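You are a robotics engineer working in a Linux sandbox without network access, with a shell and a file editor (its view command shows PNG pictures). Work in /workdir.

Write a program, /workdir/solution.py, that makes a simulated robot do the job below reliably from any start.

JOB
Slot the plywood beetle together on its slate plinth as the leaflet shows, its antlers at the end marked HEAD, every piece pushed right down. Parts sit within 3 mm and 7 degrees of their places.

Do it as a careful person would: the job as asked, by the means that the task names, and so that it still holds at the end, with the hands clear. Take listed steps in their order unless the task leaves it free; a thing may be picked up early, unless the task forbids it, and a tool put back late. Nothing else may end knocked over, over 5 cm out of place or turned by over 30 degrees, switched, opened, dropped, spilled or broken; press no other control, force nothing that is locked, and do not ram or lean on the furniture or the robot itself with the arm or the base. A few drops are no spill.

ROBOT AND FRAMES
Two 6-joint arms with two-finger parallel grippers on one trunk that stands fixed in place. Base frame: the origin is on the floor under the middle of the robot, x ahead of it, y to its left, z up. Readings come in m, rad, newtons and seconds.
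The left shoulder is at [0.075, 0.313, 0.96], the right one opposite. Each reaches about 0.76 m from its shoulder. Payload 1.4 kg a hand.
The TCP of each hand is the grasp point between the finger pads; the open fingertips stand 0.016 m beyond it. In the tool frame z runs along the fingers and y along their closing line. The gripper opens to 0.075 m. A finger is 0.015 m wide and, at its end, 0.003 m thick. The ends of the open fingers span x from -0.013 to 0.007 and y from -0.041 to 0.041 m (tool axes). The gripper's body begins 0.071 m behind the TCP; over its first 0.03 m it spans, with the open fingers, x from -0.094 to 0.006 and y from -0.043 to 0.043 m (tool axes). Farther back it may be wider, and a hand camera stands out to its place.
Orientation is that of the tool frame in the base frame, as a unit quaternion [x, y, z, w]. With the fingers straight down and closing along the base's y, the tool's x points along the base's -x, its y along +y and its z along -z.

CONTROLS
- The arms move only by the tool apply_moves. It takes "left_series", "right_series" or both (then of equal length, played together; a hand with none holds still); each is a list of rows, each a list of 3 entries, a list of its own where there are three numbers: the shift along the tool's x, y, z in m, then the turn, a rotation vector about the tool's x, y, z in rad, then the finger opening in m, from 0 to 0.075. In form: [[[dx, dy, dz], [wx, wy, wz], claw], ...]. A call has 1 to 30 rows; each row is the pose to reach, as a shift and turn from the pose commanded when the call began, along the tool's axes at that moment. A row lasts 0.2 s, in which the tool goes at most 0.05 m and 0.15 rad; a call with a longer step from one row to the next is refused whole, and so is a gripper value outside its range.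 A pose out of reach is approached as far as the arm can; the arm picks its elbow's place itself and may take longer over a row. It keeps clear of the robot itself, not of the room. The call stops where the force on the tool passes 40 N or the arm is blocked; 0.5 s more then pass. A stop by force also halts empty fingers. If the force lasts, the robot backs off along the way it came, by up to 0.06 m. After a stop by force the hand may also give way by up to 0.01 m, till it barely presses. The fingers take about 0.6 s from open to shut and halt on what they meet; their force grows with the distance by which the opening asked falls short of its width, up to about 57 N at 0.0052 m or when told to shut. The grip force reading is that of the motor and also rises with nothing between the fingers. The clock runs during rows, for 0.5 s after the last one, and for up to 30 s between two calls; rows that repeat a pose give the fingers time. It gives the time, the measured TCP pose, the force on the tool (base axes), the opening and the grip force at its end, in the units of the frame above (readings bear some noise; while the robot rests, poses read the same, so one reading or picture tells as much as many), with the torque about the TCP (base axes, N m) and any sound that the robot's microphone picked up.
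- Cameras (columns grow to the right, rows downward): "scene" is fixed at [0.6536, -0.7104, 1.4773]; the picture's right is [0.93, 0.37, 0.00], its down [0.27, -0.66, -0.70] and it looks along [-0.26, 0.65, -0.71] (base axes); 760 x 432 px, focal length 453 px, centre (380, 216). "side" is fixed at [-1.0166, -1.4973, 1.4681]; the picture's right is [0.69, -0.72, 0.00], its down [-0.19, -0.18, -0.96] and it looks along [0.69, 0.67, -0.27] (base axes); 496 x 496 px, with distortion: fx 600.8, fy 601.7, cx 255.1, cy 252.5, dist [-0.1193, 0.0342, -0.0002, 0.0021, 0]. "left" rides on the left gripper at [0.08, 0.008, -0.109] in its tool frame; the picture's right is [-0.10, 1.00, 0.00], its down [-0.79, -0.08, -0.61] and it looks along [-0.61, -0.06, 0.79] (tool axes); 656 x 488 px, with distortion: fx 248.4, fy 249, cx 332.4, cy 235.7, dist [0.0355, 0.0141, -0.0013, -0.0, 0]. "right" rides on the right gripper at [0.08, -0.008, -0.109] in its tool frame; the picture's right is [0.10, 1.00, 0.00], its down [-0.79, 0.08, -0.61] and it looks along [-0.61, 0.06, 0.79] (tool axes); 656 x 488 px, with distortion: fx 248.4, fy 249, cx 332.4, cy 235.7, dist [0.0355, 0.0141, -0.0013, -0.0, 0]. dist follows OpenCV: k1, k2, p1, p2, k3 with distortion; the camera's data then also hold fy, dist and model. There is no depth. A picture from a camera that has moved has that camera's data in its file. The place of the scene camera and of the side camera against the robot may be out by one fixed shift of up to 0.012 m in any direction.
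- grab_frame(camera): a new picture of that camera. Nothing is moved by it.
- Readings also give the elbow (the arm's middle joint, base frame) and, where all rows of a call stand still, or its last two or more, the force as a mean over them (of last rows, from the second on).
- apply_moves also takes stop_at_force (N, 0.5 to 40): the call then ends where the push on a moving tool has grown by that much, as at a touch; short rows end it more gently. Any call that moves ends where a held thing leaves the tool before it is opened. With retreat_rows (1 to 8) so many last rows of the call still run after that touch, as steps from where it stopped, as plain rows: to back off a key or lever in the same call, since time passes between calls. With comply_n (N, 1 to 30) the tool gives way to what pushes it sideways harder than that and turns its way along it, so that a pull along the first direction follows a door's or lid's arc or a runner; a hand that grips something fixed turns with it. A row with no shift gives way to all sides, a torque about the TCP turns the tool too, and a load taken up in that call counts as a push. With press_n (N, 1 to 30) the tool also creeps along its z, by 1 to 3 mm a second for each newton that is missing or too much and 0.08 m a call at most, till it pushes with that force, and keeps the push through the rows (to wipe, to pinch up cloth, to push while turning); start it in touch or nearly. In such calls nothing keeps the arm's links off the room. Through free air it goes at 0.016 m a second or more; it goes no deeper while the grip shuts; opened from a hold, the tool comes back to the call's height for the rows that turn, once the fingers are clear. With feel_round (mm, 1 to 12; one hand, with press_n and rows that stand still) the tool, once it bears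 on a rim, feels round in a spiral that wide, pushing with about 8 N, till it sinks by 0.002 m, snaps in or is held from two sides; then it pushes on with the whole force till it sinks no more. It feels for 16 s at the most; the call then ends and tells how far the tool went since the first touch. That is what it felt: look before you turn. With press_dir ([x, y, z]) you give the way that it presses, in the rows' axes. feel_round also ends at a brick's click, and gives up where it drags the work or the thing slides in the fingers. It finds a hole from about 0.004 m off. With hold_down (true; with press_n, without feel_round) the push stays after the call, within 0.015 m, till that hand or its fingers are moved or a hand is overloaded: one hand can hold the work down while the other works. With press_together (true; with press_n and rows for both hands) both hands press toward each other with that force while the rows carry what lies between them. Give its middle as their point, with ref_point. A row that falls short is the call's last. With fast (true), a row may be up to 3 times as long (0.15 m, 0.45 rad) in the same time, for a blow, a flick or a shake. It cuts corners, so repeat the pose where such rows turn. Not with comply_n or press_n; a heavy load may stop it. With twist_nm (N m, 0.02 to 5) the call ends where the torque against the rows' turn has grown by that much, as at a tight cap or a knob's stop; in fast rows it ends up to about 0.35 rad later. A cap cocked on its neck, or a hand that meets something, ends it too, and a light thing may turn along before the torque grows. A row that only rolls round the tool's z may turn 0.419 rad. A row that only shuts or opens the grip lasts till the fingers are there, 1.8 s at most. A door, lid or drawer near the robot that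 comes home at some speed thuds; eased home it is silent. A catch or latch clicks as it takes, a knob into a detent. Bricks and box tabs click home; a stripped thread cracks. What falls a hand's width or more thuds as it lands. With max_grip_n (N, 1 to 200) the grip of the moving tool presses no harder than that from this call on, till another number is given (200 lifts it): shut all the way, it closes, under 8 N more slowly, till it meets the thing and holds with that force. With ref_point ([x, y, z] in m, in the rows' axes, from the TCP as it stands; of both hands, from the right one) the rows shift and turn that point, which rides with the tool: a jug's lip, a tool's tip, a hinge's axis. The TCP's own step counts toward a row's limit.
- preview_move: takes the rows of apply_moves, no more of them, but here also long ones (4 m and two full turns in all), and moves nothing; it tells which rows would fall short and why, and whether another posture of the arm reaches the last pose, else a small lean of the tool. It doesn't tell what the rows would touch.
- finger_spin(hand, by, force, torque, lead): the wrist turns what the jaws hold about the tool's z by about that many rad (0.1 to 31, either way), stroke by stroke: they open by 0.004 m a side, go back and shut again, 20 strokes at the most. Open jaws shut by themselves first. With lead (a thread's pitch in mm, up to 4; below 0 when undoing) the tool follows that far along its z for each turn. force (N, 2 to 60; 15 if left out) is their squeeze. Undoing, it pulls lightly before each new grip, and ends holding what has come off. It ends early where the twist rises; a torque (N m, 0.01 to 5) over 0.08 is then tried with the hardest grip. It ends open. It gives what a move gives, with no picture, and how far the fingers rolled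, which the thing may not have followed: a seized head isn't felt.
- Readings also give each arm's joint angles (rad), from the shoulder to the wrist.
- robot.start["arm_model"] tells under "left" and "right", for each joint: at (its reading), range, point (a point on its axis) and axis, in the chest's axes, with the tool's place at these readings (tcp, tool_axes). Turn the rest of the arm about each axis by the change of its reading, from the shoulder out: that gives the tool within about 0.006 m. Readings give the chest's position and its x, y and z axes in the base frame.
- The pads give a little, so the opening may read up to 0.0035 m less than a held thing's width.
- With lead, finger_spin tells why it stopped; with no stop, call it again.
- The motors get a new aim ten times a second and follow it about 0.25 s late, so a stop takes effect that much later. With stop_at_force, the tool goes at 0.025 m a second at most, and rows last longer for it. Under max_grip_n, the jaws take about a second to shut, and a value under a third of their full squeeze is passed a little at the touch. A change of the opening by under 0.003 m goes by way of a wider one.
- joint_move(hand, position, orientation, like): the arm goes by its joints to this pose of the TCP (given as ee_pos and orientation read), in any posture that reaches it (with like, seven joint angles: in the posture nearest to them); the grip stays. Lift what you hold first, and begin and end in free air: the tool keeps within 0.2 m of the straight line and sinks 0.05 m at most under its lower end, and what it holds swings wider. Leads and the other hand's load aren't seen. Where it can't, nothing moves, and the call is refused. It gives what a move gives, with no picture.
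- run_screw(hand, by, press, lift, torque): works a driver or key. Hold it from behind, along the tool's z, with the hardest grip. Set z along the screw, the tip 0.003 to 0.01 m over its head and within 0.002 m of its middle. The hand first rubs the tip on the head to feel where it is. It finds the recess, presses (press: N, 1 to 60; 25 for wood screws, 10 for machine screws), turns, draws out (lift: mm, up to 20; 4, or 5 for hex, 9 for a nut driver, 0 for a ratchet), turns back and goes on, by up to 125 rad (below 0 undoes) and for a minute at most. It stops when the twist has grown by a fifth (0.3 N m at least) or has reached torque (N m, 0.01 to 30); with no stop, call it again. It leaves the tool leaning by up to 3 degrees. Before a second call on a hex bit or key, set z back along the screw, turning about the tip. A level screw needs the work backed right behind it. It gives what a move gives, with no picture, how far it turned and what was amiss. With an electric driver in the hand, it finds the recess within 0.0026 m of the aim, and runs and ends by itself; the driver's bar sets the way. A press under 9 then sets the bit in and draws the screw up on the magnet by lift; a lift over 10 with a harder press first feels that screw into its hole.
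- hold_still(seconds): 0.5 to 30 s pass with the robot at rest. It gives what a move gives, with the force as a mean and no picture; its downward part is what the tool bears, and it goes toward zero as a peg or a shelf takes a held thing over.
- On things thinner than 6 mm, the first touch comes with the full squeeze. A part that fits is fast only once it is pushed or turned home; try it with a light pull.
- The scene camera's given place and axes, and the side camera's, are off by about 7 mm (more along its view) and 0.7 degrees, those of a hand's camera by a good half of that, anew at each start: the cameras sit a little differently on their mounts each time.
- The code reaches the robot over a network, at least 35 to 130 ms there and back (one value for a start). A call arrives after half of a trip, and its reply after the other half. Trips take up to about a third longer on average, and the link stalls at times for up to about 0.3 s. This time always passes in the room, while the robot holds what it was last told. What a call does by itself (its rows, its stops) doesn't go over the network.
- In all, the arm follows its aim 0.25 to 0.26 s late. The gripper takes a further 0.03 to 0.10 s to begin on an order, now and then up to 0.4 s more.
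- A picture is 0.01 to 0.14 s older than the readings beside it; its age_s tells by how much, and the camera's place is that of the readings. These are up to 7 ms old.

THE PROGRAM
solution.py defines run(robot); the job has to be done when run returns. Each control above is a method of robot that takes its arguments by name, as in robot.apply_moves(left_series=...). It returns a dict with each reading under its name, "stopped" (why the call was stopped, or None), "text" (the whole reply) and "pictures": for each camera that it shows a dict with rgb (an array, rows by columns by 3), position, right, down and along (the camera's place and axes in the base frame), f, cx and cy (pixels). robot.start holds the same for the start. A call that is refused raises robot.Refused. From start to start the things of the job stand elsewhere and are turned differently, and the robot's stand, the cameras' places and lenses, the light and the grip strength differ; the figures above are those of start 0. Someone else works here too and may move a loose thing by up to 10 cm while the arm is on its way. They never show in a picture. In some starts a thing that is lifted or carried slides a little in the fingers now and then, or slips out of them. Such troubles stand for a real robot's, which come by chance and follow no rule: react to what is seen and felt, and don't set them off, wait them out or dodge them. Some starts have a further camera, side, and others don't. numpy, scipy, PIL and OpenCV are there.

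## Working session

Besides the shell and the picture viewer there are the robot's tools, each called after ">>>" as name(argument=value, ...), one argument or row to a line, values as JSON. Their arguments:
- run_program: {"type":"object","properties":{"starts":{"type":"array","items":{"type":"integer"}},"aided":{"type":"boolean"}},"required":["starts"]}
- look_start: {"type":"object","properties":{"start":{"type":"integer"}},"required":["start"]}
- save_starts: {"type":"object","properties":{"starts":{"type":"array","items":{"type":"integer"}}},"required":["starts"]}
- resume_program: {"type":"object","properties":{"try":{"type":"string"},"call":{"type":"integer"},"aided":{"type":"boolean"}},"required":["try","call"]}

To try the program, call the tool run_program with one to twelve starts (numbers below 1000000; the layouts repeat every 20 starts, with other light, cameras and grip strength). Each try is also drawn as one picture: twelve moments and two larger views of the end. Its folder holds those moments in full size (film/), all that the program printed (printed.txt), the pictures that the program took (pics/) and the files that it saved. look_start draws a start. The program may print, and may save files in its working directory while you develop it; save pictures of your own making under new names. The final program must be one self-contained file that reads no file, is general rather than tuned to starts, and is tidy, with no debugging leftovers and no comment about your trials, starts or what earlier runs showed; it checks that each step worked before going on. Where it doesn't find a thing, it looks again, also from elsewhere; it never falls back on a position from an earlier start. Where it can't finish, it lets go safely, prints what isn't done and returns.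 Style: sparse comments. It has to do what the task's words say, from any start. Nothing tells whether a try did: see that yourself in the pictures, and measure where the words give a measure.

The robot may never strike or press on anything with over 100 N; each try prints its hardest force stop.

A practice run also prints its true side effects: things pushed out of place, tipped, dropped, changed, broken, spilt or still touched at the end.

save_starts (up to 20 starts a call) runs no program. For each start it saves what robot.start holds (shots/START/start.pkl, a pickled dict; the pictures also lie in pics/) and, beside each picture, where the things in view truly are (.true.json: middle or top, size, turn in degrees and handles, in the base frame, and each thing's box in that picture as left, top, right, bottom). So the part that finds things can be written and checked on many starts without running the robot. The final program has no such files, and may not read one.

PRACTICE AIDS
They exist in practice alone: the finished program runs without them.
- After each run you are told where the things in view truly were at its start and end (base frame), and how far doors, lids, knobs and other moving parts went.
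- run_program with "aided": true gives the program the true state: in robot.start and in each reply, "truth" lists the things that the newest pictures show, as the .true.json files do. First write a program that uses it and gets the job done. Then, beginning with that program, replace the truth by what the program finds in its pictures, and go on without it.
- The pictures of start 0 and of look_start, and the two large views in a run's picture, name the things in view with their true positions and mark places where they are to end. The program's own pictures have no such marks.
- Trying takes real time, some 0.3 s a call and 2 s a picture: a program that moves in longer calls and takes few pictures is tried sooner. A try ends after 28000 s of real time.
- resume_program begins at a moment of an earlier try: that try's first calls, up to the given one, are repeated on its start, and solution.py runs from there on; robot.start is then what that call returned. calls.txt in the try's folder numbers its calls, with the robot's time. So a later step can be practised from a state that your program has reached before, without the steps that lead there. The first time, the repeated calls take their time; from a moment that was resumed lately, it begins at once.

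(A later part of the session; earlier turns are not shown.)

```bash
cd /workdir; cat src/h_scene.py src/m_job.py
```

```text
IN_GROOVE = spread((0.7, 0.3, 0.1), (0.8, 0.1, 0.2))
ANYWHERE = spread((40, 40, 0), (0, 0, 6))


class Piece(Node):
    def __init__(self, rack, name, x, y):
        self.kind, self.place, self.seat, self.pinch = KINDS[name], "rack", None, None
        local = frame(turn(-Z * np.pi / 2), np.array([x, y, BOARD_TOP]) * MM)
        super().__init__(rack.belief, rack, local, IN_GROOVE, self.kind.solid, name)


class Slab(Node):
    """A board that lies on the bench; marks are its rectangles with their inner and outer colour."""

    def __init__(self, bench, name, solid, size, top, marks):
        super().__init__(bench.belief, bench, np.eye(4), ANYWHERE, solid, name)
        self.size, self.top, self.marks, self.found = size, top, marks, False


class Scene:
    def __init__(self, robot):
        self.belief = Belief()
        self.hands = [Hand(robot, self.belief, side) for side in ("left", "right")]
        self.hands[0].other, self.hands[1].other = self.hands[::-1]
        self.bench = Node(self.belief, self.belief.room, frame(p=BENCH_HEIGHT * Z), spread((0, 0, 10), 0),
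                          Solid().box((0, 1200), (-1000, 1000), (-30, 0), BENCH).done())
        rig = slice(0, self.belief.used)
        self.untaught = rig, np.sqrt(np.diag(self.belief.P)[rig]), self.belief.x[rig].copy()
        self.plinth = Slab(self.bench, "plinth", plinth_solid(), PLINTH_SIZE, PLINTH_TOP,
                           [([(0, 0, *PLINTH_SIZE)], SLATE, BENCH), (HOLES, HOLE, SLATE)])
        self.racks = [Slab(self.bench, "rack", rack_solid(size, grooves), size, BOARD_TOP, [([(0, 0, *size)], BOARD, BENCH)])
                      for size, grooves in RACKS]
        self.pieces = [Piece(rack, *groove[:3]) for rack, (_, grooves) in zip(self.racks, RACKS) for groove in grooves]
        self.slabs = self.racks + [self.plinth]

    def on(self, slab):
        return [slab] + [p for p in self.pieces if slab in (p.parent, p.parent.parent)]

    def seated(self, name=None):
        return [p for p in self.pieces if p.place == "seated" and name in (None, p.name)]

    def things(self):
        return [b for slab in self.slabs if slab.found for b in self.on(slab)] + \
               [p for p in self.pieces if p.place in ("held", "loose")]

    def bodies(self, things):
        return things + [b for hand in self.hands for b in hand.masks + [hand.palm]] + [self.bench]

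    def ground(self, points):
        """The height of the bench or of the slab under these points."""
        tops = [slab.top * (np.abs(carry(inv(slab.pose), points)[..., :2]) < np.array(slab.size) * MM / 2).all(-1)
                for slab in self.slabs]
        return self.bench.pose[2, 3] + np.max(tops, 0) * MM

    def grounded(self, poses):
        poses = np.array(poses)
        poses[..., 2, 3] = self.ground(poses[..., :3, 3])
        return poses

    def forget(self):
        """Give up what the pictures have told about the arms and the slabs."""
        self.belief.reset(*self.untaught)
        for hand in self.hands:
            hand.bearings = False
        for slab in self.slabs:
            slab.found = False

    def picture(self, hand):
        hand.call("hold_still", seconds=0.5)
        return View(hand.robot.grab_frame(camera=hand.side)["pictures"][hand.side])

    def best_match(self, view, hand, wanted, starts, blur=10.0, bodies=None):
        bodies = bodies or self.bodies(list(dict.fromkeys(self.things() + wanted)))
        matches = [self.belief.match(view, hand.camera, bodies, wanted, start, blur) for start in starts]
        return max(matches, key=lambda match: match.score)

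    def fit_fingers(self, view, hand):
        """Find where the camera truly sits on the hand."""
        starts = [self.belief.x.copy() for _ in range(5)]
        for start, depth in zip(starts, np.linspace(-1.6, 1.6, 5)):
            start[hand.camera.at.start + 2] += depth * hand.camera.sd[2]
        match = self.best_match(view, hand, hand.fingers, starts, bodies=hand.fingers + [hand.palm])
        if match.share(*hand.fingers) > 0.4:
            self.belief.accept(match)

    def outlines(self, view, hand, slab, count=3):
        """Rough poses of a slab, by matching its marks in the picture laid flat on the bench."""
        cell, coarse, margin = 0.002, 3, 32
        xs, ys = np.arange(0.1, 0.88, cell), np.arange(-0.6, 0.6, cell)
        grid = np.stack(np.broadcast_arrays(xs[:, None], ys, self.bench.pose[2, 3] + slab.top * MM), -1)
        view.pose = hand.camera.pose
        local = carry(inv(view.pose), grid)
        local[..., 2] = local[..., 2].clip(NEAR)
        uv = view.project(local)
        covered = view.render([b for h in self.hands for b in h.masks + [h.palm]])[0] > 0
        covered = cv2.remap(cv2.dilate(covered.astype(np.uint8), np.ones((7, 7))), uv.astype(np.float32), None, 0)
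        valid = view.inside(uv, 4) & (covered == 0)
        tone = cv2.GaussianBlur(tone_of(255 * view.sample(uv) ** (1 / GAMMA)), (0, 0), 0.8)
        slope = np.array(np.gradient(tone, axis=(0, 1)))
        size = np.sqrt((slope ** 2).sum((0, 3))) + 1e-6
        sides = 24
        yaws = np.arange(90) * 4 * DEG
        votes = np.zeros((len(yaws), len(xs[::coarse]), len(ys[::coarse])), np.float32)
        for rectangles, inner, outer in slab.marks:
            want = tone_of(np.array(inner, float)) - tone_of(np.array(outer, float))
            strength = np.linalg.norm(want)
            gx, gy = slope @ (want / strength)
            maps = []
            for angle in np.arange(sides) * 2 * np.pi / sides:
                along = -(gx * np.cos(angle) + gy * np.sin(angle))
                vote = (along / size).clip(0) ** 3 * (along / (0.12 * strength)).clip(0, 1)
                vote = cv2.blur(cv2.dilate(np.where(valid, vote, 0.25).astype(np.float32), np.ones((5, 5))), (3, 3))
                maps.append(np.pad(vote[::coarse, ::coarse], margin))
            points = np.vstack([rim_points(*r) for r in rectangles])
            for vote, yaw in zip(votes, yaws):
                shifts = np.round(points[:, :2] @ turn(Z * yaw)[:2, :2].T / (cell * coarse)).astype(int) + margin
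                facing = np.round((points[:, 2] + yaw) * sides / (2 * np.pi)).astype(int) % sides
                for (i, j), k in zip(shifts, facing):
                    vote += maps[k][i:i + vote.shape[0], j:j + vote.shape[1]] / (len(points) * len(slab.marks))
        found = []
        for _ in range(count):
            k, i, j = np.unravel_index(votes.argmax(), votes.shape)
            place = [xs[i * coarse], ys[j * coarse], self.bench.pose[2, 3]]
            found += [(votes[n, i, j], frame(turn(Z * yaws[n]), place)) for n in (k, k - len(yaws) // 2)]
            votes[np.abs(np.sin(yaws - yaws[k])) < 0.3, max(i - 5, 0):i + 6, max(j - 5, 0):j + 6] = 0
        return found

    def aligned(self, view, hand, slab, steps, origin=None):
        """The best match of a slab and its pieces, starting with the slab moved by one of these steps."""
        starts = [self.belief.supposing(hand.camera, slab, step, origin) for step in steps]
        return self.best_match(view, hand, self.on(slab), starts, 8.0)

    def locate(self, view, hand, slab):
        """The best of the rough poses of a slab, tried with the full model; None if it does not hold."""
        group, trials, rack = self.on(slab), [], slab in self.racks
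        for vote, pose in self.outlines(view, hand, slab) + [(0.5, slab.pose)] * slab.found:
            if vote < 0.42:
                continue
            if not slab.found:
                slab.put(self.bench, inv(self.bench.pose) @ pose, ANYWHERE)
            match = self.aligned(view, hand, slab, [untwist(inv(slab.pose) @ pose)])
            if rack and match.score > 0 and match.share(*group) < 0.5:
                # The grooves repeat, so a poor match may be one groove off.
                steps = [spread((x, 0, 0), 0) for x in range(-70, 71, 14)]
                match = max(match, self.aligned(view, hand, slab, steps, match.x), key=lambda m: m.score)
            trials.append((match.score + (0 if rack else 150 * (vote - 0.5)), match, slab, slab.local))
        best = max(trials, key=lambda trial: trial[0], default=None)
        return best if best and best[0] > 50 and best[1].share(*group) > (0.46 if rack else 0.33) else None

    def search(self, view, hand):
        """Find the slabs in a picture whose camera may still be far off. The racks tell most, so they come first."""
        seen = []
        for slabs in (self.racks, self.racks, [self.plinth]):
            wanted = [slab for slab in slabs if slab not in seen and (hand.bearings or slab in self.racks)]
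            trials = [trial for trial in (self.locate(view, hand, slab) for slab in wanted) if trial]
            if trials:
                _, match, slab, slab.local = max(trials, key=lambda trial: trial[0])
                slab.found = hand.bearings = True
                self.belief.accept(match)
                seen.append(slab)
        return seen

    def traces(self, view, hand, piece, count=8):
        """Upright poses round a lost piece's last place at which it would explain patches of its colour."""
        view.pose = hand.camera.pose
        ids, _, colours, _ = view.render(self.bodies([body for body in self.things() if body is not piece]))
        tone = tone_of(255 * view.sample(np.indices((view.w, view.h)).T) ** (1 / GAMMA))
        tone -= np.nanmedian(tone - tone_of(colours[ids]), (0, 1))
        without, with_ = (np.linalg.norm(tone - tone_of(c), axis=-1) for c in (colours[ids], 0.8 * piece.solid.colour[0]))
        gain = np.nan_to_num(without - with_ - 0.1).clip(-0.3, 0.3)
        steps = np.arange(-22, 23) * 0.006
        places = piece.pose[:3, 3] + np.array([(x, y, 0) for x in steps for y in steps])
        spots = self.grounded([frame(R, p) for R in spin(2, np.arange(24) * 15 * DEG)[:, :3, :3] for p in places])
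        face = np.array([(x, 0, z, 1 / MM) for x in range(-126, 127, 7) for z in range(3, 70, 7) if piece.kind.outside(x, z) < -1])
        T = inv(view.pose) @ spots
        local = np.swapaxes(T[:, :3] @ face.T * MM, 1, 2).clip((-9, -9, NEAR))
        u, v = np.moveaxis(view.project(local).round().clip(0, (view.w - 1, view.h - 1)).astype(int), -1, 0)
        area = np.abs((T[:, :3, 1] * T[:, :3, 3]).sum(1, keepdims=True)) / local[..., 2].clip(0.1) ** 3
        score, found = (np.pad(gain[1:-1, 1:-1], 1)[v, u] * area).sum(1), []
        while len(found) < count and score.max() > 0:
            found.append(spots[score.argmax()])
            score[(np.abs(spots - found[-1])[:, :2, [0, 3]] < (0.35, 0.014)).all((1, 2))] = -np.inf
        return found


def tone_of(colour):
    tone = np.log(colour + 12)
    return tone - 0.4 * tone.mean(-1, keepdims=True)


def rim_points(x, y, length, width):
    """Points round a rectangle, in m, each with the direction of its outward normal."""
    points = []
    for k, (out, span) in enumerate([(length, width), (width, length)] * 2):
        n = max(round(span / 14), 1)
        for along in (np.arange(n) + 0.5) / n - 0.5:
            p = complex(x, y) + complex(out / 2, along * span) * 1j ** k
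            points.append((p.real * MM, p.imag * MM, k * np.pi / 2))
    return np.array(points)
TOW = 0.038


class Job(Skills):
    filled = 0

    def plan(self, name, seat):
        """The route for the next move toward a seat, and whether it leads there."""
        pieces = [p for p in self.scene.pieces if p.name == name and p.place in ("rack", "loose")]
        pieces = [p for p in pieces if p.place == "loose"] or pieces
        for planner in (direct_route, relay_route):
            routes = [route for route in (planner(self.scene, piece, seat) for piece in pieces) if route]
            if routes:
                return min(routes, key=lambda route: route.cost), planner is direct_route
        raise Stuck(f"the {name} cannot be brought to its seat")

    def fill(self, name, seat):
        """Bring a piece into a seat; where it needs another grasp, it is stood down and taken anew."""
        for _ in range(8):
            route, direct = self.plan(name, seat)
            note("=====", name, route.hand.side, direct, "cost %.1f lean %.0f tilt %.0f" % (route.cost, route.lean / DEG, np.arcsin(route.grasp[0, 2]) / DEG), route.grasp[:3, 3] / MM, "EDGE %.0f" % (np.arcsin(route.grasp[1, 2]) / DEG) if edgewise(route.grasp) else "")
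            try:
                if self.move(route, direct, seat):
                    return
            except Slipped:
                note("!! slipped", name)
                self.let_stand(route.hand)
                self.seek(route.piece)
        raise Stuck(f"the {name} does not go in")

    def move(self, route, direct, seat):
        """Follow a route; True if that has put the piece into its seat."""
        if not self.pick(route):
            self.seek(route.piece)
        elif not direct:
            self.set_down(route.hand, route.seat)
        elif self.install(route):
            return True
        else:
            aside = relay_route(self.scene, route.piece, seat)
            if not aside:
                raise Stuck(f"the {route.piece.name} does not go in")
            self.set_down(route.hand, aside.seat)
        return False

    def install(self, route):
        fitting = Fitting(self, route.hand, route.seat)
        if not fitting.run():
            return False
        if not self.scene.seated() and awkward(self.scene):
            fitting.tow(TOW)
            if not (fitting.drive() or fitting.run()):
                return False
        for _ in range(3):
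            if fitting.release():
                return True
            if not self.grasp(route._replace(lean=0)):
                break
            if not (fitting.drive() or fitting.run()):
                return False
        raise Stuck(f"the {route.piece.name} does not stay down")

    def seek(self, piece):
        """Look again for a piece that was missed or dropped, if need be after a new survey."""
        if any(self.spot(hand, piece) for hand in self.hands):
            return
        for hand in self.hands:
            self.park(hand)
        self.scene.forget()
        self.survey()
        if not any(self.spot(hand, piece) for hand in self.hands):
            raise Stuck(f"the {piece.name} is not to be found standing")

    def spot(self, hand, piece):
        self.park(hand.other)
        self.watch(hand, piece)
        return self.look(hand, piece).share(piece) > 0.3 or self.trace(hand, piece)

    def build(self):
        self.survey()
        for name, seat in SEATS[self.filled:]:
            note("checkpoint", self)
            self.fill(name, seat)
            self.filled += 1
        note("checkpoint", self)

    def inspect(self):
        """Look the beetle over from both sides; returns the pieces that are not right down."""
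        pieces, matches = self.scene.seated(), []
        for hand in self.hands:
            self.park(hand.other)
            self.watch(hand, self.scene.seated("spine")[0])
            self.jostle()
            matches.append(self.look(hand, *pieces))
        rise = lambda piece: (inv(self.scene.plinth.pose @ piece.seat) @ piece.pose)[2, 3]
        note("inspect", [(p.name, round(rise(p) / MM, 1)) for p in pieces])
        return [p for p in pieces if rise(p) > 0.003 or all(missing(match, p) for match in matches)]

    def leave(self):
        """Stand down whatever is still held and take the hands clear."""
        for hand in self.hands:
            spot = resting_spot(self.scene, hand) if hand.piece else None
            if spot is not None:
                self.set_down(hand, spot)
        for hand in self.hands:
            self.park(hand)


def run(robot):
    job = Job(robot)
    try:
        job.build()
        faults = [piece.name for piece in job.inspect()]
        print(f"Not right down: {', '.join(faults)}." if faults else "The beetle is built, with every piece right down.")
    except (Stuck, robot.Refused) as trouble:
        left = [name for name, _ in SEATS[job.filled:]]
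        print(f"Stopped: {trouble}. Not done: {', '.join(left) or 'the last check'}.")
    try:
        job.leave()
    except (Stuck, Slipped, robot.Refused) as trouble:
        print(f"The hands could not be taken clear: {trouble}.")
```

```bash
cd /workdir; cat src/i_plan.py
```

```text
TIP, LIFT, HOVER, PLAY = 0.016, 0.016, 0.01, 7 * DEG
RELAY_COST, AWKWARD = 10, 2
LEANS = np.array([0, 3, -3, 6, -6, 9, -9]) * DEG
# How far above its seat a piece first meets what carries it.
ENTRY = {"leg arch": 0.0103, "name plate": 0.0103, "spine": 0.02, "wing case": 0.032, "large rib": 0.042,
         "middle rib": 0.033, "neck shield": 0.03, "tail rib": 0.024, "head piece": 0.024, "antlers": 0.022}


# A way to hold a piece: its width between the pads, the openings to come and to leave with,
# how well the pads fix it, and how it may slide.
Pinch = namedtuple("Pinch", "width wide narrow fixed slide")
FLAT = Pinch(0.006, 0.03, 0.018, spread((1.5, 0.15, 1.5), (0.25, 1.2, 0.25)), spread((1.5, 0, 2.5), (0, 1.5, 0)))
# Holds by the edges leave the hand free to lean, as the far grooves need: the width, the room to
# open, and the middle of the fingertips with their slant in the sheet's plane.
EDGEWISE = {"spine": (21.4, 2.2, [(14, 49.5, 0)]), "large rib": (47.4, 2.6, [(0, 36.5, 0)]),
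            "antlers": (15.6, 9, [(28.6, 45, 26.6), (-28.6, 45, -26.6)])}


def edgewise(grasp):
    return np.abs(grasp[..., 1, 1]) < 0.5


def pinch_of(piece, grasp):
    if not edgewise(grasp):
        return FLAT
    width, room = np.array(EDGEWISE[piece.name][:2]) * MM
    return Pinch(width, width + room, width + room, spread((1, 1.5, 1.5), (2, 1, 1.2)), spread((0.3, 1.5, 2.5), (1.5, 0.3, 0.3)))


def lattice(xs, ys, zs, step):
    axes = [np.linspace(a, b, int((b - a) / step) + 2) for a, b in (xs, ys, zs)]
    points = np.stack(np.meshgrid(*axes), -1).reshape(-1, 3)
    return points[((points == points.min(0)) | (points == points.max(0))).any(1)]


def finger_points():
    points = []
    for z in np.r_[16:-20:-4, -20:-71:-7]:
        t, a, b = (np.interp(-z, -FINGER[:, 0], FINGER[:, k]) for k in (1, 2, 3))
        points += [(x, y, z) for x in np.linspace(min(b, -8), max(a, 7), int((a - b) / 6) + 3) for y in (0, t)]
    return np.array(points) * MM


FINGER_POINTS = finger_points()


@cache
def gripper_points(opening, pad=5):
    finger = FINGER_POINTS + opening / 2 * Y
    body = [lattice((-94, 7 + pad), (-43 - pad, 43 + pad), (-110, -71 + pad / 2), 12),
            lattice((-80, -8), (-36, 36), (-200, -110), 24), lattice((30, 104), (-30, 30), (-145, -92), 16)]
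    return np.vstack([finger, finger * (1, -1, 1), np.vstack(body) * MM])


class Obstacles:
    """The things on the bench as obstacles."""

    def __init__(self, scene, without=(), pad=5):
        self.floor, self.pad = scene.bench.pose[2, 3], pad
        self.top, self.plates = self.floor + 0.03, []
        for piece in scene.pieces:
            if piece.at not in [p.at for p in without] and piece.place not in ("held", "lost"):
                self.add(piece.kind, piece.pose)
        self.boards = [(inv(s.pose), np.array(s.size) * MM / 2, (s.top + 10.5 * (s in scene.racks)) * MM) for s in scene.slabs]
        self.back = max(s.pose[0, 3] + s.size[0] * MM / 2 for s in scene.racks) + 0.02

    def add(self, kind, pose):
        self.plates = self.plates + [(kind, inv(pose), carry(pose, [0, 0, 0.03]))]
        self.top = max(self.top, carry(pose, kind.rim)[:, 2].max())

    def including(self, kind, pose):
        room = copy(self)
        room.add(kind, pose)
        return room

    def clearance(self, points):
        height = points[:, 2] - self.floor
        gap = min(height.min(), 0.03, ((self.back + 0.5 * height - points[:, 0]) * 0.89).min())
        gap = min(gap, np.maximum(points[:, 0] - STAND_FRONT, points[:, 2] - STAND_TOP).min())
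        points = points[points[:, 2] < self.top + 0.03]
        if not len(points):
            return gap
        for T, half, top in self.boards:
            local = carry(T, points)
            gap = min(gap, np.maximum((np.abs(local[:, :2]) - half).max(1), local[:, 2] - top).min())
        return min(gap, self.from_pieces(points))

    def from_pieces(self, points):
        lo, hi, gap = points.min(0), points.max(0), 0.03
        for kind, T, middle in self.plates:
            if np.linalg.norm(middle - middle.clip(lo, hi)) < kind.length * MM / 2 + 0.05:
                gap = min(gap, kind.distance(carry(T, points)).min())
        return gap


@cache
def grasps(name):
    """Tool poses that pinch a standing piece from above, in its frame, and their costs."""
    kind, poses, costs = KINDS[name], [], []
    for tilt in np.arange(-60, 61, 6) * DEG:
        inward, across = np.array([np.sin(tilt), -np.cos(tilt)]), np.array([np.cos(tilt), np.sin(tilt)])
        for offset in np.arange(-130, 131, 4 if kind.length < 200 else 7):
            ray = offset * across + np.arange(-150, 130)[:, None] * inward
            inside = kind.outside(*ray.T) < 0
            for depth in (11, 14, 19, 24) if inside.any() else ():
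                tip = ray[inside.argmax()] + depth * inward
                pad = tip + np.outer([-5, 0, 5] * 3, across) - np.outer(np.repeat([1, 5, 8], 3), inward)
                if (kind.outside(*pad.T) > -0.5).any():
                    continue
                for side in (-1, 1):
                    y, z = side * Y, np.insert(inward, 1, 0)
                    poses.append(frame(np.array([np.cross(y, z), y, z]).T, np.insert(tip, 1, 0) * MM - TIP * z))
                    costs.append((tilt / (25 * DEG)) ** 2 + (pad[4, 0] / 30) ** 2 + (24 - depth) / 8)
    for x, z, tilt in EDGEWISE[name][2] if name in EDGEWISE else ():
        for side in (-1, 1):
            for lean in np.arange(-12, 46, 3) * DEG:
                tips = frame(p=np.array([x, 0, z]) * MM) @ spin(1, np.pi - tilt * DEG) @ spin(2, side * np.pi / 2)
                poses.append(tips @ frame(p=-0.006 * Z) @ spin(1, -lean) @ frame(p=(0.002, 0, 0.006 - TIP)))
                costs.append(7 + (lean / (25 * DEG)) ** 2)
    return np.array(poses), np.array(costs)


def strain(hand, poses, least=0.005):
    """What it costs to hold these poses: infinite beyond the arm's limits, small well inside them."""
    q = hand.tool.joints_for(poses)
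    slack, spare = hand.chain.slack(q), hand.chain.spare(q)
    cost = ((least + 0.015 - spare).clip(0) / 0.007) ** 2 + ((0.3 - slack).clip(0) / 0.2) ** 2
    return np.where((spare > least) & (slack > 0.07), cost, np.inf)


def tipping(lean):
    return np.clip(lean, -PLAY, PLAY)


def leaned(poses, lean):
    """Grasps of a piece that tips over within its play in the groove; the hand leans on by the rest."""
    play = tipping(lean)
    tipped = frame(p=0.004 * Z) @ spin(0, play) @ frame(p=-0.004 * Z) @ poses
    out = spin(0, lean - play) @ tipped
    pads = (0, 0, TIP / 2, 1)
    out[..., 3] += tipped @ pads - out @ pads
    return out


def raised(hand, pose, points, height):
    """Joints for the same pose lifted clear of the bench, drawn in where the arm is too short for that."""
    pose = lifted(pose, max(height - carry(pose, points)[:, 2].min(), 0))
    inward = (hand.chain.root - pose[:3, 3]) * (1, 1, 0)
    q = hand.tool.joints_for(np.array([shifted(pose, inward * k) for k in np.arange(0, 0.5, 0.005)]))
    return q[np.argmax(hand.chain.spare(q) > 0.013)].clip(*(hand.chain.limits + (0.08, -0.08)).T)


def rise_clearance(hand, pose, points, room):
    path = np.linspace(hand.tool.joints_for(pose), raised(hand, pose, points, room.top + 0.02), 6)[:-1]
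    return min(room.clearance(carry(T, points)) for T in hand.tool.pose_for(path))


def way_out(hand, tool, kind, pose, opening, room):
    """Where the open fingers go, within the sheet's plane, to be free of it; None if there is no way."""
    points, grasp, best = gripper_points(opening, room.pad), inv(pose) @ tool, (np.inf, None)
    fingers = carry(grasp, points[:2 * len(FINGER_POINTS)])[:, ::2] / MM
    for angle in [np.arctan2(*-grasp[::2, 2])] if edgewise(grasp) else np.array([0, 25, -25, 50, -50]) * DEG:
        way = np.array([np.sin(angle), np.cos(angle)])
        travel = next((s for s in range(16, 90, 4) if kind.outside(*(fingers + s * way).T).min() > 9), None)
        if travel is None:
            continue
        path = np.array([shifted(tool, pose[:3, ::2][:, :2] @ way * travel * MM * k) for k in (0.33, 0.66, 1)])
        cost = strain(hand, path).max() + travel / 20 + abs(angle)
        if cost < best[0] and min(room.clearance(carry(T, points)) for T in path) > 0.002:
            if rise_clearance(hand, path[-1], points, room.including(kind, pose)) > 0.002:
                best = cost, path[-1]
    return best[1]


def takes(hand, piece):
    """The grasps of a standing piece, each with its cost and the lean of the hand that brings it within reach."""
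    (poses, base), costs = grasps(piece.name), []
    for lean in LEANS:
        tool = piece.pose @ leaned(poses, lean)
        cost = np.maximum(strain(hand, tool), strain(hand, lifted(tool, LIFT))) + (lean / (4.5 * DEG)) ** 2
        costs.append(np.where(edgewise(poses) & (lean != 0), np.inf, cost))
    return poses, base + np.min(costs, 0), LEANS[np.argmin(costs, 0)]


def seat_costs(hand, piece, seat, poses):
    tool = seat @ poses
    return np.maximum(strain(hand, tool, 0.008), strain(hand, lifted(tool, ENTRY[piece.name] + HOVER), 0.008))


def can_pick(hand, piece, grasp, lean, room):
    tool, pinch = piece.pose @ leaned(grasp, lean), pinch_of(piece, grasp)
    load = np.vstack([gripper_points(pinch.width, room.pad), carry(inv(grasp), piece.kind.rim)])
    return (room.clearance(carry(tool, gripper_points(pinch.wide, room.pad))) > 0.003
            and rise_clearance(hand, lifted(tool, LIFT), load, room) > 0.001
            and way_out(hand, tool, piece.kind, piece.pose, pinch.wide, room) is not None)


def can_seat(hand, piece, grasp, seat, room):
    tool, entry, pinch = seat @ grasp, lifted(seat @ grasp, ENTRY[piece.name] + HOVER), pinch_of(piece, grasp)
    closed = gripper_points(pinch.width, room.pad)
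    return (room.clearance(carry(tool, gripper_points(pinch.narrow, room.pad))) > 0.002
            and room.clearance(carry((tool + entry) / 2, closed)) > 0.003
            and rise_clearance(hand, entry, np.vstack([closed, carry(inv(grasp), piece.kind.rim)]), room) > 0.001
            and way_out(hand, tool, piece.kind, seat, pinch.narrow, room) is not None)


def postures(piece, seat):
    """The ways a piece may go into a seat, with their costs; the name plate may lean within its play."""
    leans = (0, -3, 3) if piece.name == "name plate" else (0,)
    return [(abs(lean), seat @ spin(2, flip * np.pi) @ spin(0, lean * DEG))
            for flip in range(1 + piece.kind.symmetric) for lean in leans]


Route = namedtuple("Route", "cost piece hand grasp lean seat")


def direct_route(scene, piece, seat):
    """The cheapest way for one hand to take a standing piece and set it into its seat."""
    routes = []
    for hand in scene.hands:
        poses, picking, leans = takes(hand, piece)
        for extra, way in postures(piece, seat):
            costs = extra + picking + seat_costs(hand, piece, scene.plinth.pose @ way, poses)
            routes += [Route(costs[i], piece, hand, poses[i], leans[i], way) for i in np.flatnonzero(np.isfinite(costs))]
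    found = []
    for extra, pad in ((0, 5), (6, 0)):
        room = Obstacles(scene, [piece], pad)
        for route in sorted(routes, key=lambda r: r.cost)[:4000]:
            if found and route.cost + extra > found[0].cost:
                break
            if (can_seat(route.hand, piece, route.grasp, scene.plinth.pose @ route.seat, room)
                    and can_pick(route.hand, piece, route.grasp, route.lean, room)):
                found = [route._replace(cost=route.cost + extra)]
    return found[0] if found else None


def awkward(scene):
    """Whether some seat is within easy reach of neither hand."""
    for name, seat in SEATS:
        piece = next(p for p in scene.pieces if p.name == name)
        poses, costs = grasps(name)
        best = min((costs + seat_costs(hand, piece, scene.plinth.pose @ way, poses)).min()
                   for hand in scene.hands for _, way in postures(piece, seat))
        if best > AWKWARD:
            return True
    return False


def level(scene, points):
    """Whether these points are surely over the bench, and clear of rails and holes."""
    corners = np.vstack([carry(rack.pose, rack.solid.corners) for rack in scene.racks])
    even = ((points > corners.min(0) - (0.025, 0, 0)) & (points < corners.max(0)))[..., :2].all(-1)
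    rails = [[(x, y, 19.4, length) for _, x, y, length in grooves] for _, grooves in RACKS]
    for slab, uneven in zip(scene.slabs, rails + [HOLES]):
        local = carry(inv(slab.pose), points)[..., :2] / MM
        for x, y, *size in uneven:
            even &= (np.abs(local - (x, y)) > np.array(size) / 2).any(-1)
    return even


def free_spots(scene, piece, room):
    """Upright poses with level ground all round the piece's foot: on the bench, between rails or on the plinth."""
    right, left = sorted(rack.pose[1, 3] for rack in scene.racks)
    front = min(rack.pose[0, 3] - rack.size[0] * MM / 2 for rack in scene.racks)
    spots = [frame(turn(Z * yaw), (x, y, room.floor)) for x in np.arange(front - 0.01, front + 0.16, 0.01)
             for y in np.arange(right + 0.1, left - 0.1, 0.02) for yaw in np.arange(12) * np.pi / 12]
    for rack, (_, grooves) in zip(scene.racks, RACKS):
        lanes = {(a[1] + b[1]) / 2 for a, b in zip(grooves, grooves[1:]) if a[2] == b[2]}
        spots += [rack.pose @ frame(turn(Z * np.pi / 2), (x * MM, y, 0)) for x in sorted(lanes) for y in np.arange(-0.1, 0.1, 0.01)]
    spots += [scene.plinth.pose @ frame(p=(x, y, 0)) for x in np.arange(-0.1, 0.1, 0.008) for y in (-0.071, 0.071)]
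    half = np.abs(piece.kind.outline[piece.kind.outline[:, 1] < 12, 0]).max() + 8
    foot = lattice((-half, half), (-13, 13), (0, 0), 6) * MM
    spots = np.array(spots)
    feet = np.array([carry(spot, foot) for spot in spots])
    spots = scene.grounded(spots)[level(scene, feet).all(1) & (np.ptp(scene.ground(feet), axis=1) < 0.001)]
    around = piece.kind.rim[::3] * (1, 4, 1)
    spots = np.array([spot for spot in spots if room.from_pieces(carry(spot, around)) > 0.01]).reshape(-1, 4, 4)
    return np.concatenate([spots, spots @ spin(2, np.pi)])


def cheapest(costs, count=None):
    return np.argsort(costs)[:np.isfinite(costs).sum()][:count]


def varied(poses, costs, test):
    """For each slant of the hand, the cheapest grasp that passes a test."""
    slants = defaultdict(list)
    for i in cheapest(costs):
        slants[tuple(poses[i, :3, 1:3].round(3).flat)].append(i)
    return [i for group in slants.values() for i in islice(filter(test, group[:30]), 1)]


def relay_route(scene, piece, seat):
    """A route to a spot on level ground from which the piece can be taken anew and set into its seat."""
    room, (poses, base) = Obstacles(scene, [piece], 0), grasps(piece.name)
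    spots, first, second = free_spots(scene, piece, room), [], []
    for hand in scene.hands:
        if hand.piece is piece:
            first = [Route(0, piece, hand, inv(piece.pose) @ hand.pose, 0, None)]
        elif piece.place != "held":
            _, costs, leans = takes(hand, piece)
            first += [Route(costs[i], piece, hand, poses[i], leans[i], None)
                      for i in varied(poses, costs, lambda i: can_pick(hand, piece, poses[i], leans[i], room))]
        for extra, way in postures(piece, seat):
            costs = extra + base + seat_costs(hand, piece, scene.plinth.pose @ way, poses)
            second += [Route(costs[i], piece, hand, poses[i], 0, way)
                       for i in varied(poses, costs, lambda i: can_seat(hand, piece, poses[i], scene.plinth.pose @ way, room))]
    if not (first and second and len(spots)):
        return None
    a, b = (np.array([r.cost + seat_costs(r.hand, piece, spots, r.grasp) for r in routes]).T for routes in (first, second))
    total, there = a.min(1) + b.min(1) + 60 * (scene.racks[0].pose[0, 3] - 0.08 - spots[:, 0, 3]).clip(0), copy(piece)
    for k in cheapest(total, 150):
        there.pose = spots[k]
        if any(can_pick(second[i].hand, there, second[i].grasp, 0, room) for i in cheapest(b[k], 3)):
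            for i in cheapest(a[k], 3):
                if can_seat(first[i].hand, piece, first[i].grasp, spots[k], room):
                    return first[i]._replace(cost=total[k] + RELAY_COST, seat=spots[k])
    return None


def resting_spot(scene, hand):
    """Any spot where a hand can stand the piece that it holds."""
    piece, room = hand.piece, Obstacles(scene, pad=0)
    spots, grasp = free_spots(scene, piece, room), inv(piece.pose) @ hand.pose
    costs = seat_costs(hand, piece, spots, grasp) + np.linalg.norm(spots[:, :3, 3] - piece.pose[:3, 3], axis=1)
    return next((spots[k] for k in cheapest(costs) if can_seat(hand, piece, grasp, spots[k], room)), None)


def lookouts(hand, other, room, kind, pose, drop):
    """Joint angles from which a hand sees a piece face on, now and once it has sunk by drop; the best first."""
    rng = np.random.default_rng(1)
    q = rng.uniform((-1.3, -2.4, 0.3, 0.5, -0.7, -1.8), (1.3, -0.2, 2.4, 1.7, 0.7, 1.8), (40000, 6))
    q[:, 3] -= q[:, 1] + q[:, 2]
    q = np.vstack([hand.q, q[hand.chain.slack(q) > 0.15]])
    cameras = hand.tool.pose_for(q) @ inv(hand.pose) @ hand.camera.pose
    reach = 0.4 * kind.length * MM
    rays = carry(pose, [(-reach, 0, 0), (reach, 0, 0), (0, 0, 0.03), (0, 0, -drop)]) - cameras[:, None, :3, 3]
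    local = rays @ cameras[:, :3, :3]
    u, v = np.abs(local[..., 0]) / local[..., 2], local[..., 1] / local[..., 2]
    free = (local[..., 2] > 0.1) & (u < 1.0) & (v > -0.75) & ((v < -0.12) | ((u > 0.5) & (v < 0.15)))
    ray = rays.mean(1)
    distance = np.linalg.norm(ray, axis=1)
    facing, dip = np.abs(ray @ pose[:3, 1]) / distance, -ray[:, 2] / distance
    fit = np.flatnonzero(free.all(1) & (facing > 0.3) & (dip > 0.2) & hand.in_bounds(q))
    cost = (distance / 0.2) ** 2 / facing + 4 * (dip - 0.5) ** 2
    cost[0] *= 0.7
    rim = carry(pose, kind.rim[np.linspace(0, len(kind.rim) // 2, 20).astype(int)]) - drop * Z
    cost = cost[fit] / (0.03 + in_sight(cameras[fit, :3, 3], rim, room, other, drop).mean(1))
    cost += 0.3 * np.abs(q[fit] - hand.q).max(1)
    return q[fit[np.argsort(cost)]], np.sort(cost)


def in_sight(eyes, points, room, hand, drop):
    """Which points each eye sees past the pieces and past an arm that has sunk by drop."""
    rays = points - eyes[:, None]
    seen = np.ones(rays.shape[:2], bool)
    for kind, T, _ in room.plates:
        a, d = carry(T, eyes)[:, None], rays @ T[:3, :3].T
        t = -a[..., 1] / (d[..., 1] + 1e-9)
        hit = (a + t.clip(0, 1)[..., None] * d) / MM
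        seen &= (t < 0) | (t > 0.98) | (kind.outside(hit[..., 0], hit[..., 2]) > 0)
    for middle, radius in zip(*(np.delete(a, 9, 0) for a in hand.balls(hand.q))):
        to = (middle - drop * Z - eyes)[:, None]
        t = ((to * rays).sum(-1) / (rays ** 2).sum(-1)).clip(0, 1)
        seen &= np.linalg.norm(to - t[..., None] * rays, axis=-1) > 0.8 * radius
    return seen
```

```bash
cd /workdir; cat src/j_skill.py
```

```text
# How far a seated piece may stand off its seat within its play.
SLACK = {"leg arch": spread((0.5, 0.4, 0.4), (1.5, 0.3, 0.3)), "spine": spread((1, 0.5, 0.7), (0.7, 0.5, 0.3)),
         "name plate": spread((0.4, 0.4, 0.4), (2, 0.3, 0.4)), "wing case": spread((0.6, 0.5, 0.5), (1.5, 0.5, 0.8))}
RIB_SLACK = spread((0.3, 0.4, 0.4), (1.2, 0.7, 1.5))
STANDING = spread((1.5, 1.5, 0.3), (0.3, 0.2, 1.5))
RESTLESS = spread((0.5, 0.5, 0.3), (0.05, 0.05, 0.1))
# Places of the left hand for looking over the bench: x, y, z, and its pitch and yaw in degrees.
SURVEY = [(0.38, 0.2, 1.04, 13, 0), (0.45, 0.24, 1.02, 22, 25), (0.42, 0.16, 1.0, 10, -60),
          (0.34, 0.1, 1.0, 10, -20), (0.4, 0.36, 1.0, 8, -30), (0.48, 0.1, 0.98, 15, -35)]


def note(*words):
    pass


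def strays(piece):
    """How far and where a piece may have gone that is not seen at its place."""
    if piece.place == "held":
        steps = [(s, s, z, 0, 0, 0) for s, z in ((0, -1.6), (0, -3.2), (0, -5.2), (0, -7.4), (-4, -2), (4, -2), (-9, -3), (9, -3), (0, 2))]
        return 3 * piece.pinch.slide, steps * piece.pinch.slide
    if piece.place == "seated":
        return spread((1, 1, 6), 2), [spread((0, 0, z), 0) for z in (0, 3, 6, 10, 15, 20)]
    across = (0, -6, 6) if piece.place == "loose" else (0,)
    return (spread((15, max(across), 0), (3, 0, max(across))),
            [spread((x, y, 0), 0) for x in (0, -7, 7, -15, 15, -25, 25) for y in across])


def missing(match, piece):
    return match.count(piece) > 25 and match.share(piece) < 0.2


def misfit(match, things):
    return match.count(*things) > 300 and match.share(*things) < 0.4


class Skills:
    def __init__(self, robot):
        self.scene = Scene(robot)
        self.belief, self.hands = self.scene.belief, self.scene.hands

    def look(self, hand, *doubts):
        view = self.scene.picture(hand)
        note("before look", self, hand, view)
        match = self.fit(hand, view, doubts)
        note("look", self, hand, view, match)
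        return match

    def fit(self, hand, view, doubts=()):
        """Take a picture into the belief; the plinth, held pieces and those in doubt are sought wider if need be."""
        scene, things, plinth = self.scene, self.scene.things(), self.scene.plinth
        for slab in scene.slabs:
            slab.loosen(RESTLESS)
        match = scene.best_match(view, hand, things, [None])
        if match.share(*things) < 0.45:
            again = scene.best_match(view, hand, things, [self.belief.draw(1.5) for _ in range(4)])
            match = max(match, again, key=lambda m: m.score)
        if match.count(plinth) > 120 and match.share(plinth) < 0.25:
            steps = [untwist(inv(plinth.pose) @ pose) for _, pose in scene.outlines(view, hand, plinth)]
            steps = [step for step in steps if np.linalg.norm(step[:3]) < 0.13 and abs(step[5]) < 0.6]
            match = self.refit(hand, view, match, plinth, ANYWHERE, [np.zeros(6)] + steps, 30)
        for piece in [h.piece for h in self.hands if h.piece] + list(doubts):
            if match.count(piece) > 25 and match.share(piece) < 0.4:
                match = self.refit(hand, view, match, piece, *strays(piece))
        if match.share(*things) > 0.35:
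            self.belief.accept(match)
        return match

    def refit(self, hand, view, match, body, sd, steps, gain=4):
        """Try whether the picture fits clearly better with one body shifted."""
        kept, starts = self.belief.P.copy(), np.tile(match.x, (len(steps), 1))
        starts[:, body.at] += steps
        body.loosen(sd)
        again = self.scene.best_match(view, hand, self.scene.things(), starts, 5.0)
        self.belief.P = kept
        note("refit", body.name, "%.1f %.2f" % (again.score - match.score, again.share(body)), (again.x - match.x)[body.at] / MM)
        return again if again.score > match.score + gain and again.share(body) > 0.25 else match

    def survey(self):
        """Find the slabs and the arms' errors; begin anew while the pictures contradict one another."""
        for places in (SURVEY[:3], SURVEY[3:], SURVEY[::2], SURVEY[1::2]):
            if not all([self.sight(hand, *place) for place in places for hand in self.hands]):
                self.scene.forget()
            elif all(slab.found for slab in self.scene.slabs):
                return
        raise Stuck("the plinth or a rack is not to be seen")

    def sight(self, hand, x, y, z, pitch, yaw):
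        """Look over the bench from one place; False if the picture does not fit what is then believed."""
        scene = self.scene
        R = turn(Z * hand.outward * yaw * DEG) @ turn(-Y * pitch * DEG) @ DOWN
        q = hand.chain.solve(frame(R, (x, hand.outward * y, z)))
        if hand.gap(hand.arc(hand.q, q), hand.other).min() < 0.05:
            hand.other.swing(hand.other.chain.solve(frame(DOWN, (0.28, -0.45 * hand.outward, 0.99))))
        hand.swing(q, opening=WIDE)
        view = scene.picture(hand)
        scene.fit_fingers(view, hand)
        scene.search(view, hand)
        things = scene.things()
        match = scene.best_match(view, hand, things, [None]) if hand.bearings else None
        note("survey", hand.side, [slab.found for slab in scene.slabs], match and "%.2f/%d" % (match.share(*things), match.count(*things)))
        return match is None or not misfit(match, things)

    def load_points(self, hand):
        points = gripper_points(hand.piece.pinch.width if hand.piece else hand.opening)
        if hand.piece:
            points = np.vstack([points, carry(inv(hand.pose) @ hand.piece.pose, hand.piece.kind.rim)])
        return points

    def stops(self, hand, pose):
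        """Joint angles that lead over everything on the bench to this pose, and the room they leave the other arm."""
        points, room = self.load_points(hand), Obstacles(self.scene)
        ends = lambda margin: [raised(hand, p, points, room.top + margin) for p in (hand.pose, pose)]
        for margin in (0.045, 0.065, 0.09, 0.12):
            a, b = ends(margin)
            swept = [carry(T, points) for T in hand.tool.pose_for(hand.arc(a, b, 0.5))]
            if all(room.clearance(p) > 0.012 and room.from_pieces(p) > 0.028 for p in swept):
                break
        low = ends(0.02)
        stops = [low[0], a, b, low[1], hand.tool.joints_for(pose)]
        path = np.vstack([hand.arc(u, v) for u, v in zip([hand.q] + stops, stops)])
        return stops, hand.gap(path, hand.other).min()

    def travel(self, hand, pose, **options):
        """Go over everything to a pose, with the other hand out of the way."""
        hand.drift = (hand.drift / 2).clip(-DRIFT_KEPT, DRIFT_KEPT)
        for attempt in range(3):
            if attempt or self.stops(hand, pose)[1] < 0.04 + 0.04 * bool(hand.piece):
                self.park(hand.other)
            if hand.swing(*self.stops(hand, pose)[0], **options):
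                return
            note("!! held up", untwist(inv(pose) @ hand.pose) / MM)
        raise Stuck(f"the {hand.side} arm is held up on its way")

    def park(self, hand):
        """Draw a hand back to its own side, after the other one if that is in its way."""
        poses = {h: frame(DOWN, (0.25, 0.44 * h.outward, 0.97)) for h in self.hands}
        own, others = (self.stops(h, poses[h])[1] for h in (hand, hand.other))
        for h in [hand.other] * int(own < min(others, 0.03)) + [hand, hand]:
            if np.linalg.norm(h.pose[:3, 3] - poses[h][:3, 3]) > 0.04:
                h.swing(*self.stops(h, poses[h])[0])

    def watch(self, hand, piece, drop=0.0):
        """Bring a free hand to where its camera sees the piece."""
        room, body = Obstacles(self.scene, [piece]), gripper_points(WIDE)
        top = room.top if piece.place == "held" else Obstacles(self.scene).top
        busy = hand.other.nearby([lifted(hand.other.pose, z) for z in (0.015, -drop)])
        for q, cost in zip(*lookouts(hand, hand.other, room, piece.kind, piece.pose, drop)):
            points = carry(hand.tool.pose_for(q), body)
            if hand.gap(q, hand.other, busy).min() > 0.05 and points[:, 2].min() > top + 0.025 and room.clearance(points) > 0.025:
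                if np.array_equal(q, hand.q):
                    return True
                stops, gap = self.stops(hand, hand.tool.pose_for(q))
                if gap > 0.035:
                    note("watch", "%.1f" % cost, q)
                    return hand.swing(*stops, rest=2, opening=WIDE)
        return False

    def grasp(self, route):
        """Close the fingers on a standing piece; False if it isn't there."""
        piece, hand, pinch = route.piece, route.hand, pinch_of(route.piece, route.grasp)
        grasp = lambda: piece.pose @ leaned(route.grasp, route.lean)
        away = way_out(hand, grasp(), piece.kind, piece.pose, pinch.wide, Obstacles(self.scene, [piece], 0))
        above = 0.03 * Z if away is None else (away - grasp())[:3, 3]
        out = lambda part: shifted(grasp(), part * above)
        self.travel(hand, out(1), opening=pinch.wide)
        if missing(self.look(hand, piece), piece):
            return False
        gate = 0.005 / np.linalg.norm(above)
        gate, tolerance = (gate, 0.0025) if pinch is FLAT else (1 - 1.2 * gate, 0.001)
        for attempt in range(3):
            self.line_up(hand, out, gate, tolerance)
            miss = np.abs(self.creep(hand, out, gate)).max()
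            if miss < 0.003:
                break
        if miss < 0.0045:
            hand.grip(0, 6)
        note("width", hand.width)
        if miss >= 0.0045 or not -0.004 < hand.width - pinch.width < 0.005:
            hand.grip(pinch.wide)
            hand.line(out(1), 0.008)
            return False
        piece.off[3] += tipping(route.lean)
        self.belief.refresh()
        self.take_up(hand, piece, route.grasp)
        return True

    def land(self, hand, start, goal):
        hand.approach(start, goal)
        miss = (hand.pose - goal)[:3, 3]
        note("grasp miss", miss / MM, hand.drift / MM)
        hand.learn(miss - 0.6 * miss.clip(-0.002, 0.002))
        return miss

    def line_up(self, hand, out, gate, tolerance):
        """Stop short of the grasp until the fingers stand right before it."""
        for attempt in range(5):
            aimed = hand.drift
            miss = self.land(hand, out(gate + 0.5), out(gate))
            if np.abs(miss @ hand.pose[:3, 1]) < tolerance and (np.abs(miss) < (0.003, 0.003, 0.0045)).all():
                break
            if attempt == 1 and tolerance < 0.002:
                self.look(hand)
        hand.drift = aimed

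    def creep(self, hand, out, part):
        """Go the last millimetres by the readings; returns the miss."""
        way = (out(1) - out(0))[:3, 3]
        for _ in range(3):
            left = (hand.pose - out(0))[:3, 3] @ way / (way @ way)
            if left * np.linalg.norm(way) < 0.0013:
                break
            part -= 0.9 * left
            hand.go_on(out(part))
        note("in", (hand.pose - out(0))[:3, 3] / MM, hand.force)
        return (hand.pose - out(0))[:3, 3]

    def pick(self, route):
        if not self.grasp(route):
            return False
        route.hand.line(lifted(route.hand.pose, LIFT + 0.003), 0.006)
        return True

    def take_up(self, hand, piece, grasp):
        """From now on the piece rides with the hand, squarely between the pads."""
        held, pads = inv(hand.pose) @ piece.pose, frame(p=Z * TIP / 2)
        held = pads @ frame(turn(np.cross(held[:3, :3] @ grasp[:3, 1], Y))) @ inv(pads) @ held
        held[1, 3] -= (held @ grasp @ pads)[1, 3]
        piece.place, piece.pinch, hand.piece = "held", pinch_of(piece, grasp), piece
        piece.put(hand.tool, held, piece.pinch.fixed)

    def observe(self, hand, drop):
        """Look at a held piece from both hands; returns the hand that sees it best, and what was seen."""
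        hand.piece.loosen(hand.piece.pinch.slide)
        eye = hand.other if self.watch(hand.other, hand.piece, drop) else hand
        return eye, [self.look(viewer) for viewer in dict.fromkeys([eye, hand])]

    def let_go(self, hand, place, parent, local, sd):
        piece, room = hand.piece, Obstacles(self.scene, pad=0)
        hand.grip(piece.pinch.narrow, 3)
        piece.place, hand.piece = place, None
        piece.put(parent, local, sd)
        away = way_out(hand, hand.pose, piece.kind, piece.pose, hand.opening, room)
        hand.line(lifted(hand.pose, 0.03) if away is None else away, 0.008, rest=1)

    def set_down(self, hand, spot):
        """Stand the held piece on level ground."""
        piece = hand.piece
        floor = lambda: self.scene.ground(spot[:3, 3])
        goal = lambda z: lifted(spot, z + floor() - spot[2, 3]) @ inv(piece.pose) @ hand.pose
        self.travel(hand, goal(0.035))
        self.observe(hand, 0.035)
        self.line_up(hand, lambda part: goal(0.03 * part), 0.45, 0.002)
        for depth in (0.003, 0.006, 0.009):
            hand.go_on(goal(-depth))
            note("set down", untwist(inv(spot) @ piece.pose) / MM, hand.force)
            if piece.pose[2, 3] < floor() + 0.001:
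                break
        hand.ease()
        self.let_stand(hand)
        self.look(hand.other, piece)

    def let_stand(self, hand):
        """Open the fingers and take it that the piece stands on the ground right there."""
        bench = self.scene.bench
        self.let_go(hand, "loose", bench, inv(bench.pose) @ self.scene.grounded(upright(hand.piece.pose)), STANDING)

    def trace(self, hand, piece):
        """Search a picture for a piece that stands somewhere round its last place; True if it is found."""
        scene, view, trials = self.scene, self.scene.picture(hand), []
        self.fit(hand, view)
        kept = self.belief.x.copy(), self.belief.P.copy(), piece.parent, piece.local
        for spot in scene.traces(view, hand, piece):
            piece.put(scene.bench, inv(scene.bench.pose) @ spot, STANDING + spread((4, 4, 0), (1, 0, 5)))
            trials.append((scene.best_match(view, hand, [piece], [None, self.belief.draw(), self.belief.draw()]), piece.local))
        match, piece.local = max(trials, key=lambda trial: trial[0].score, default=(None, None))
        note("trace", [("%.0f %.2f/%d" % (m.score, m.share(piece), m.count(piece)), T[:2, 3] / MM) for m, T in trials])
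        if match and match.share(piece) > 0.38 and match.score > 5:
            piece.place = "loose"
            self.belief.accept(match)
            return True
        self.belief.x, self.belief.P, piece.parent, piece.local = kept
        self.belief.refresh()
        return False

    def jostle(self):
        for piece in self.scene.seated():
            self.belief.fade(piece.at, 0.7, SLACK.get(piece.name, RIB_SLACK))
        self.belief.refresh()
```

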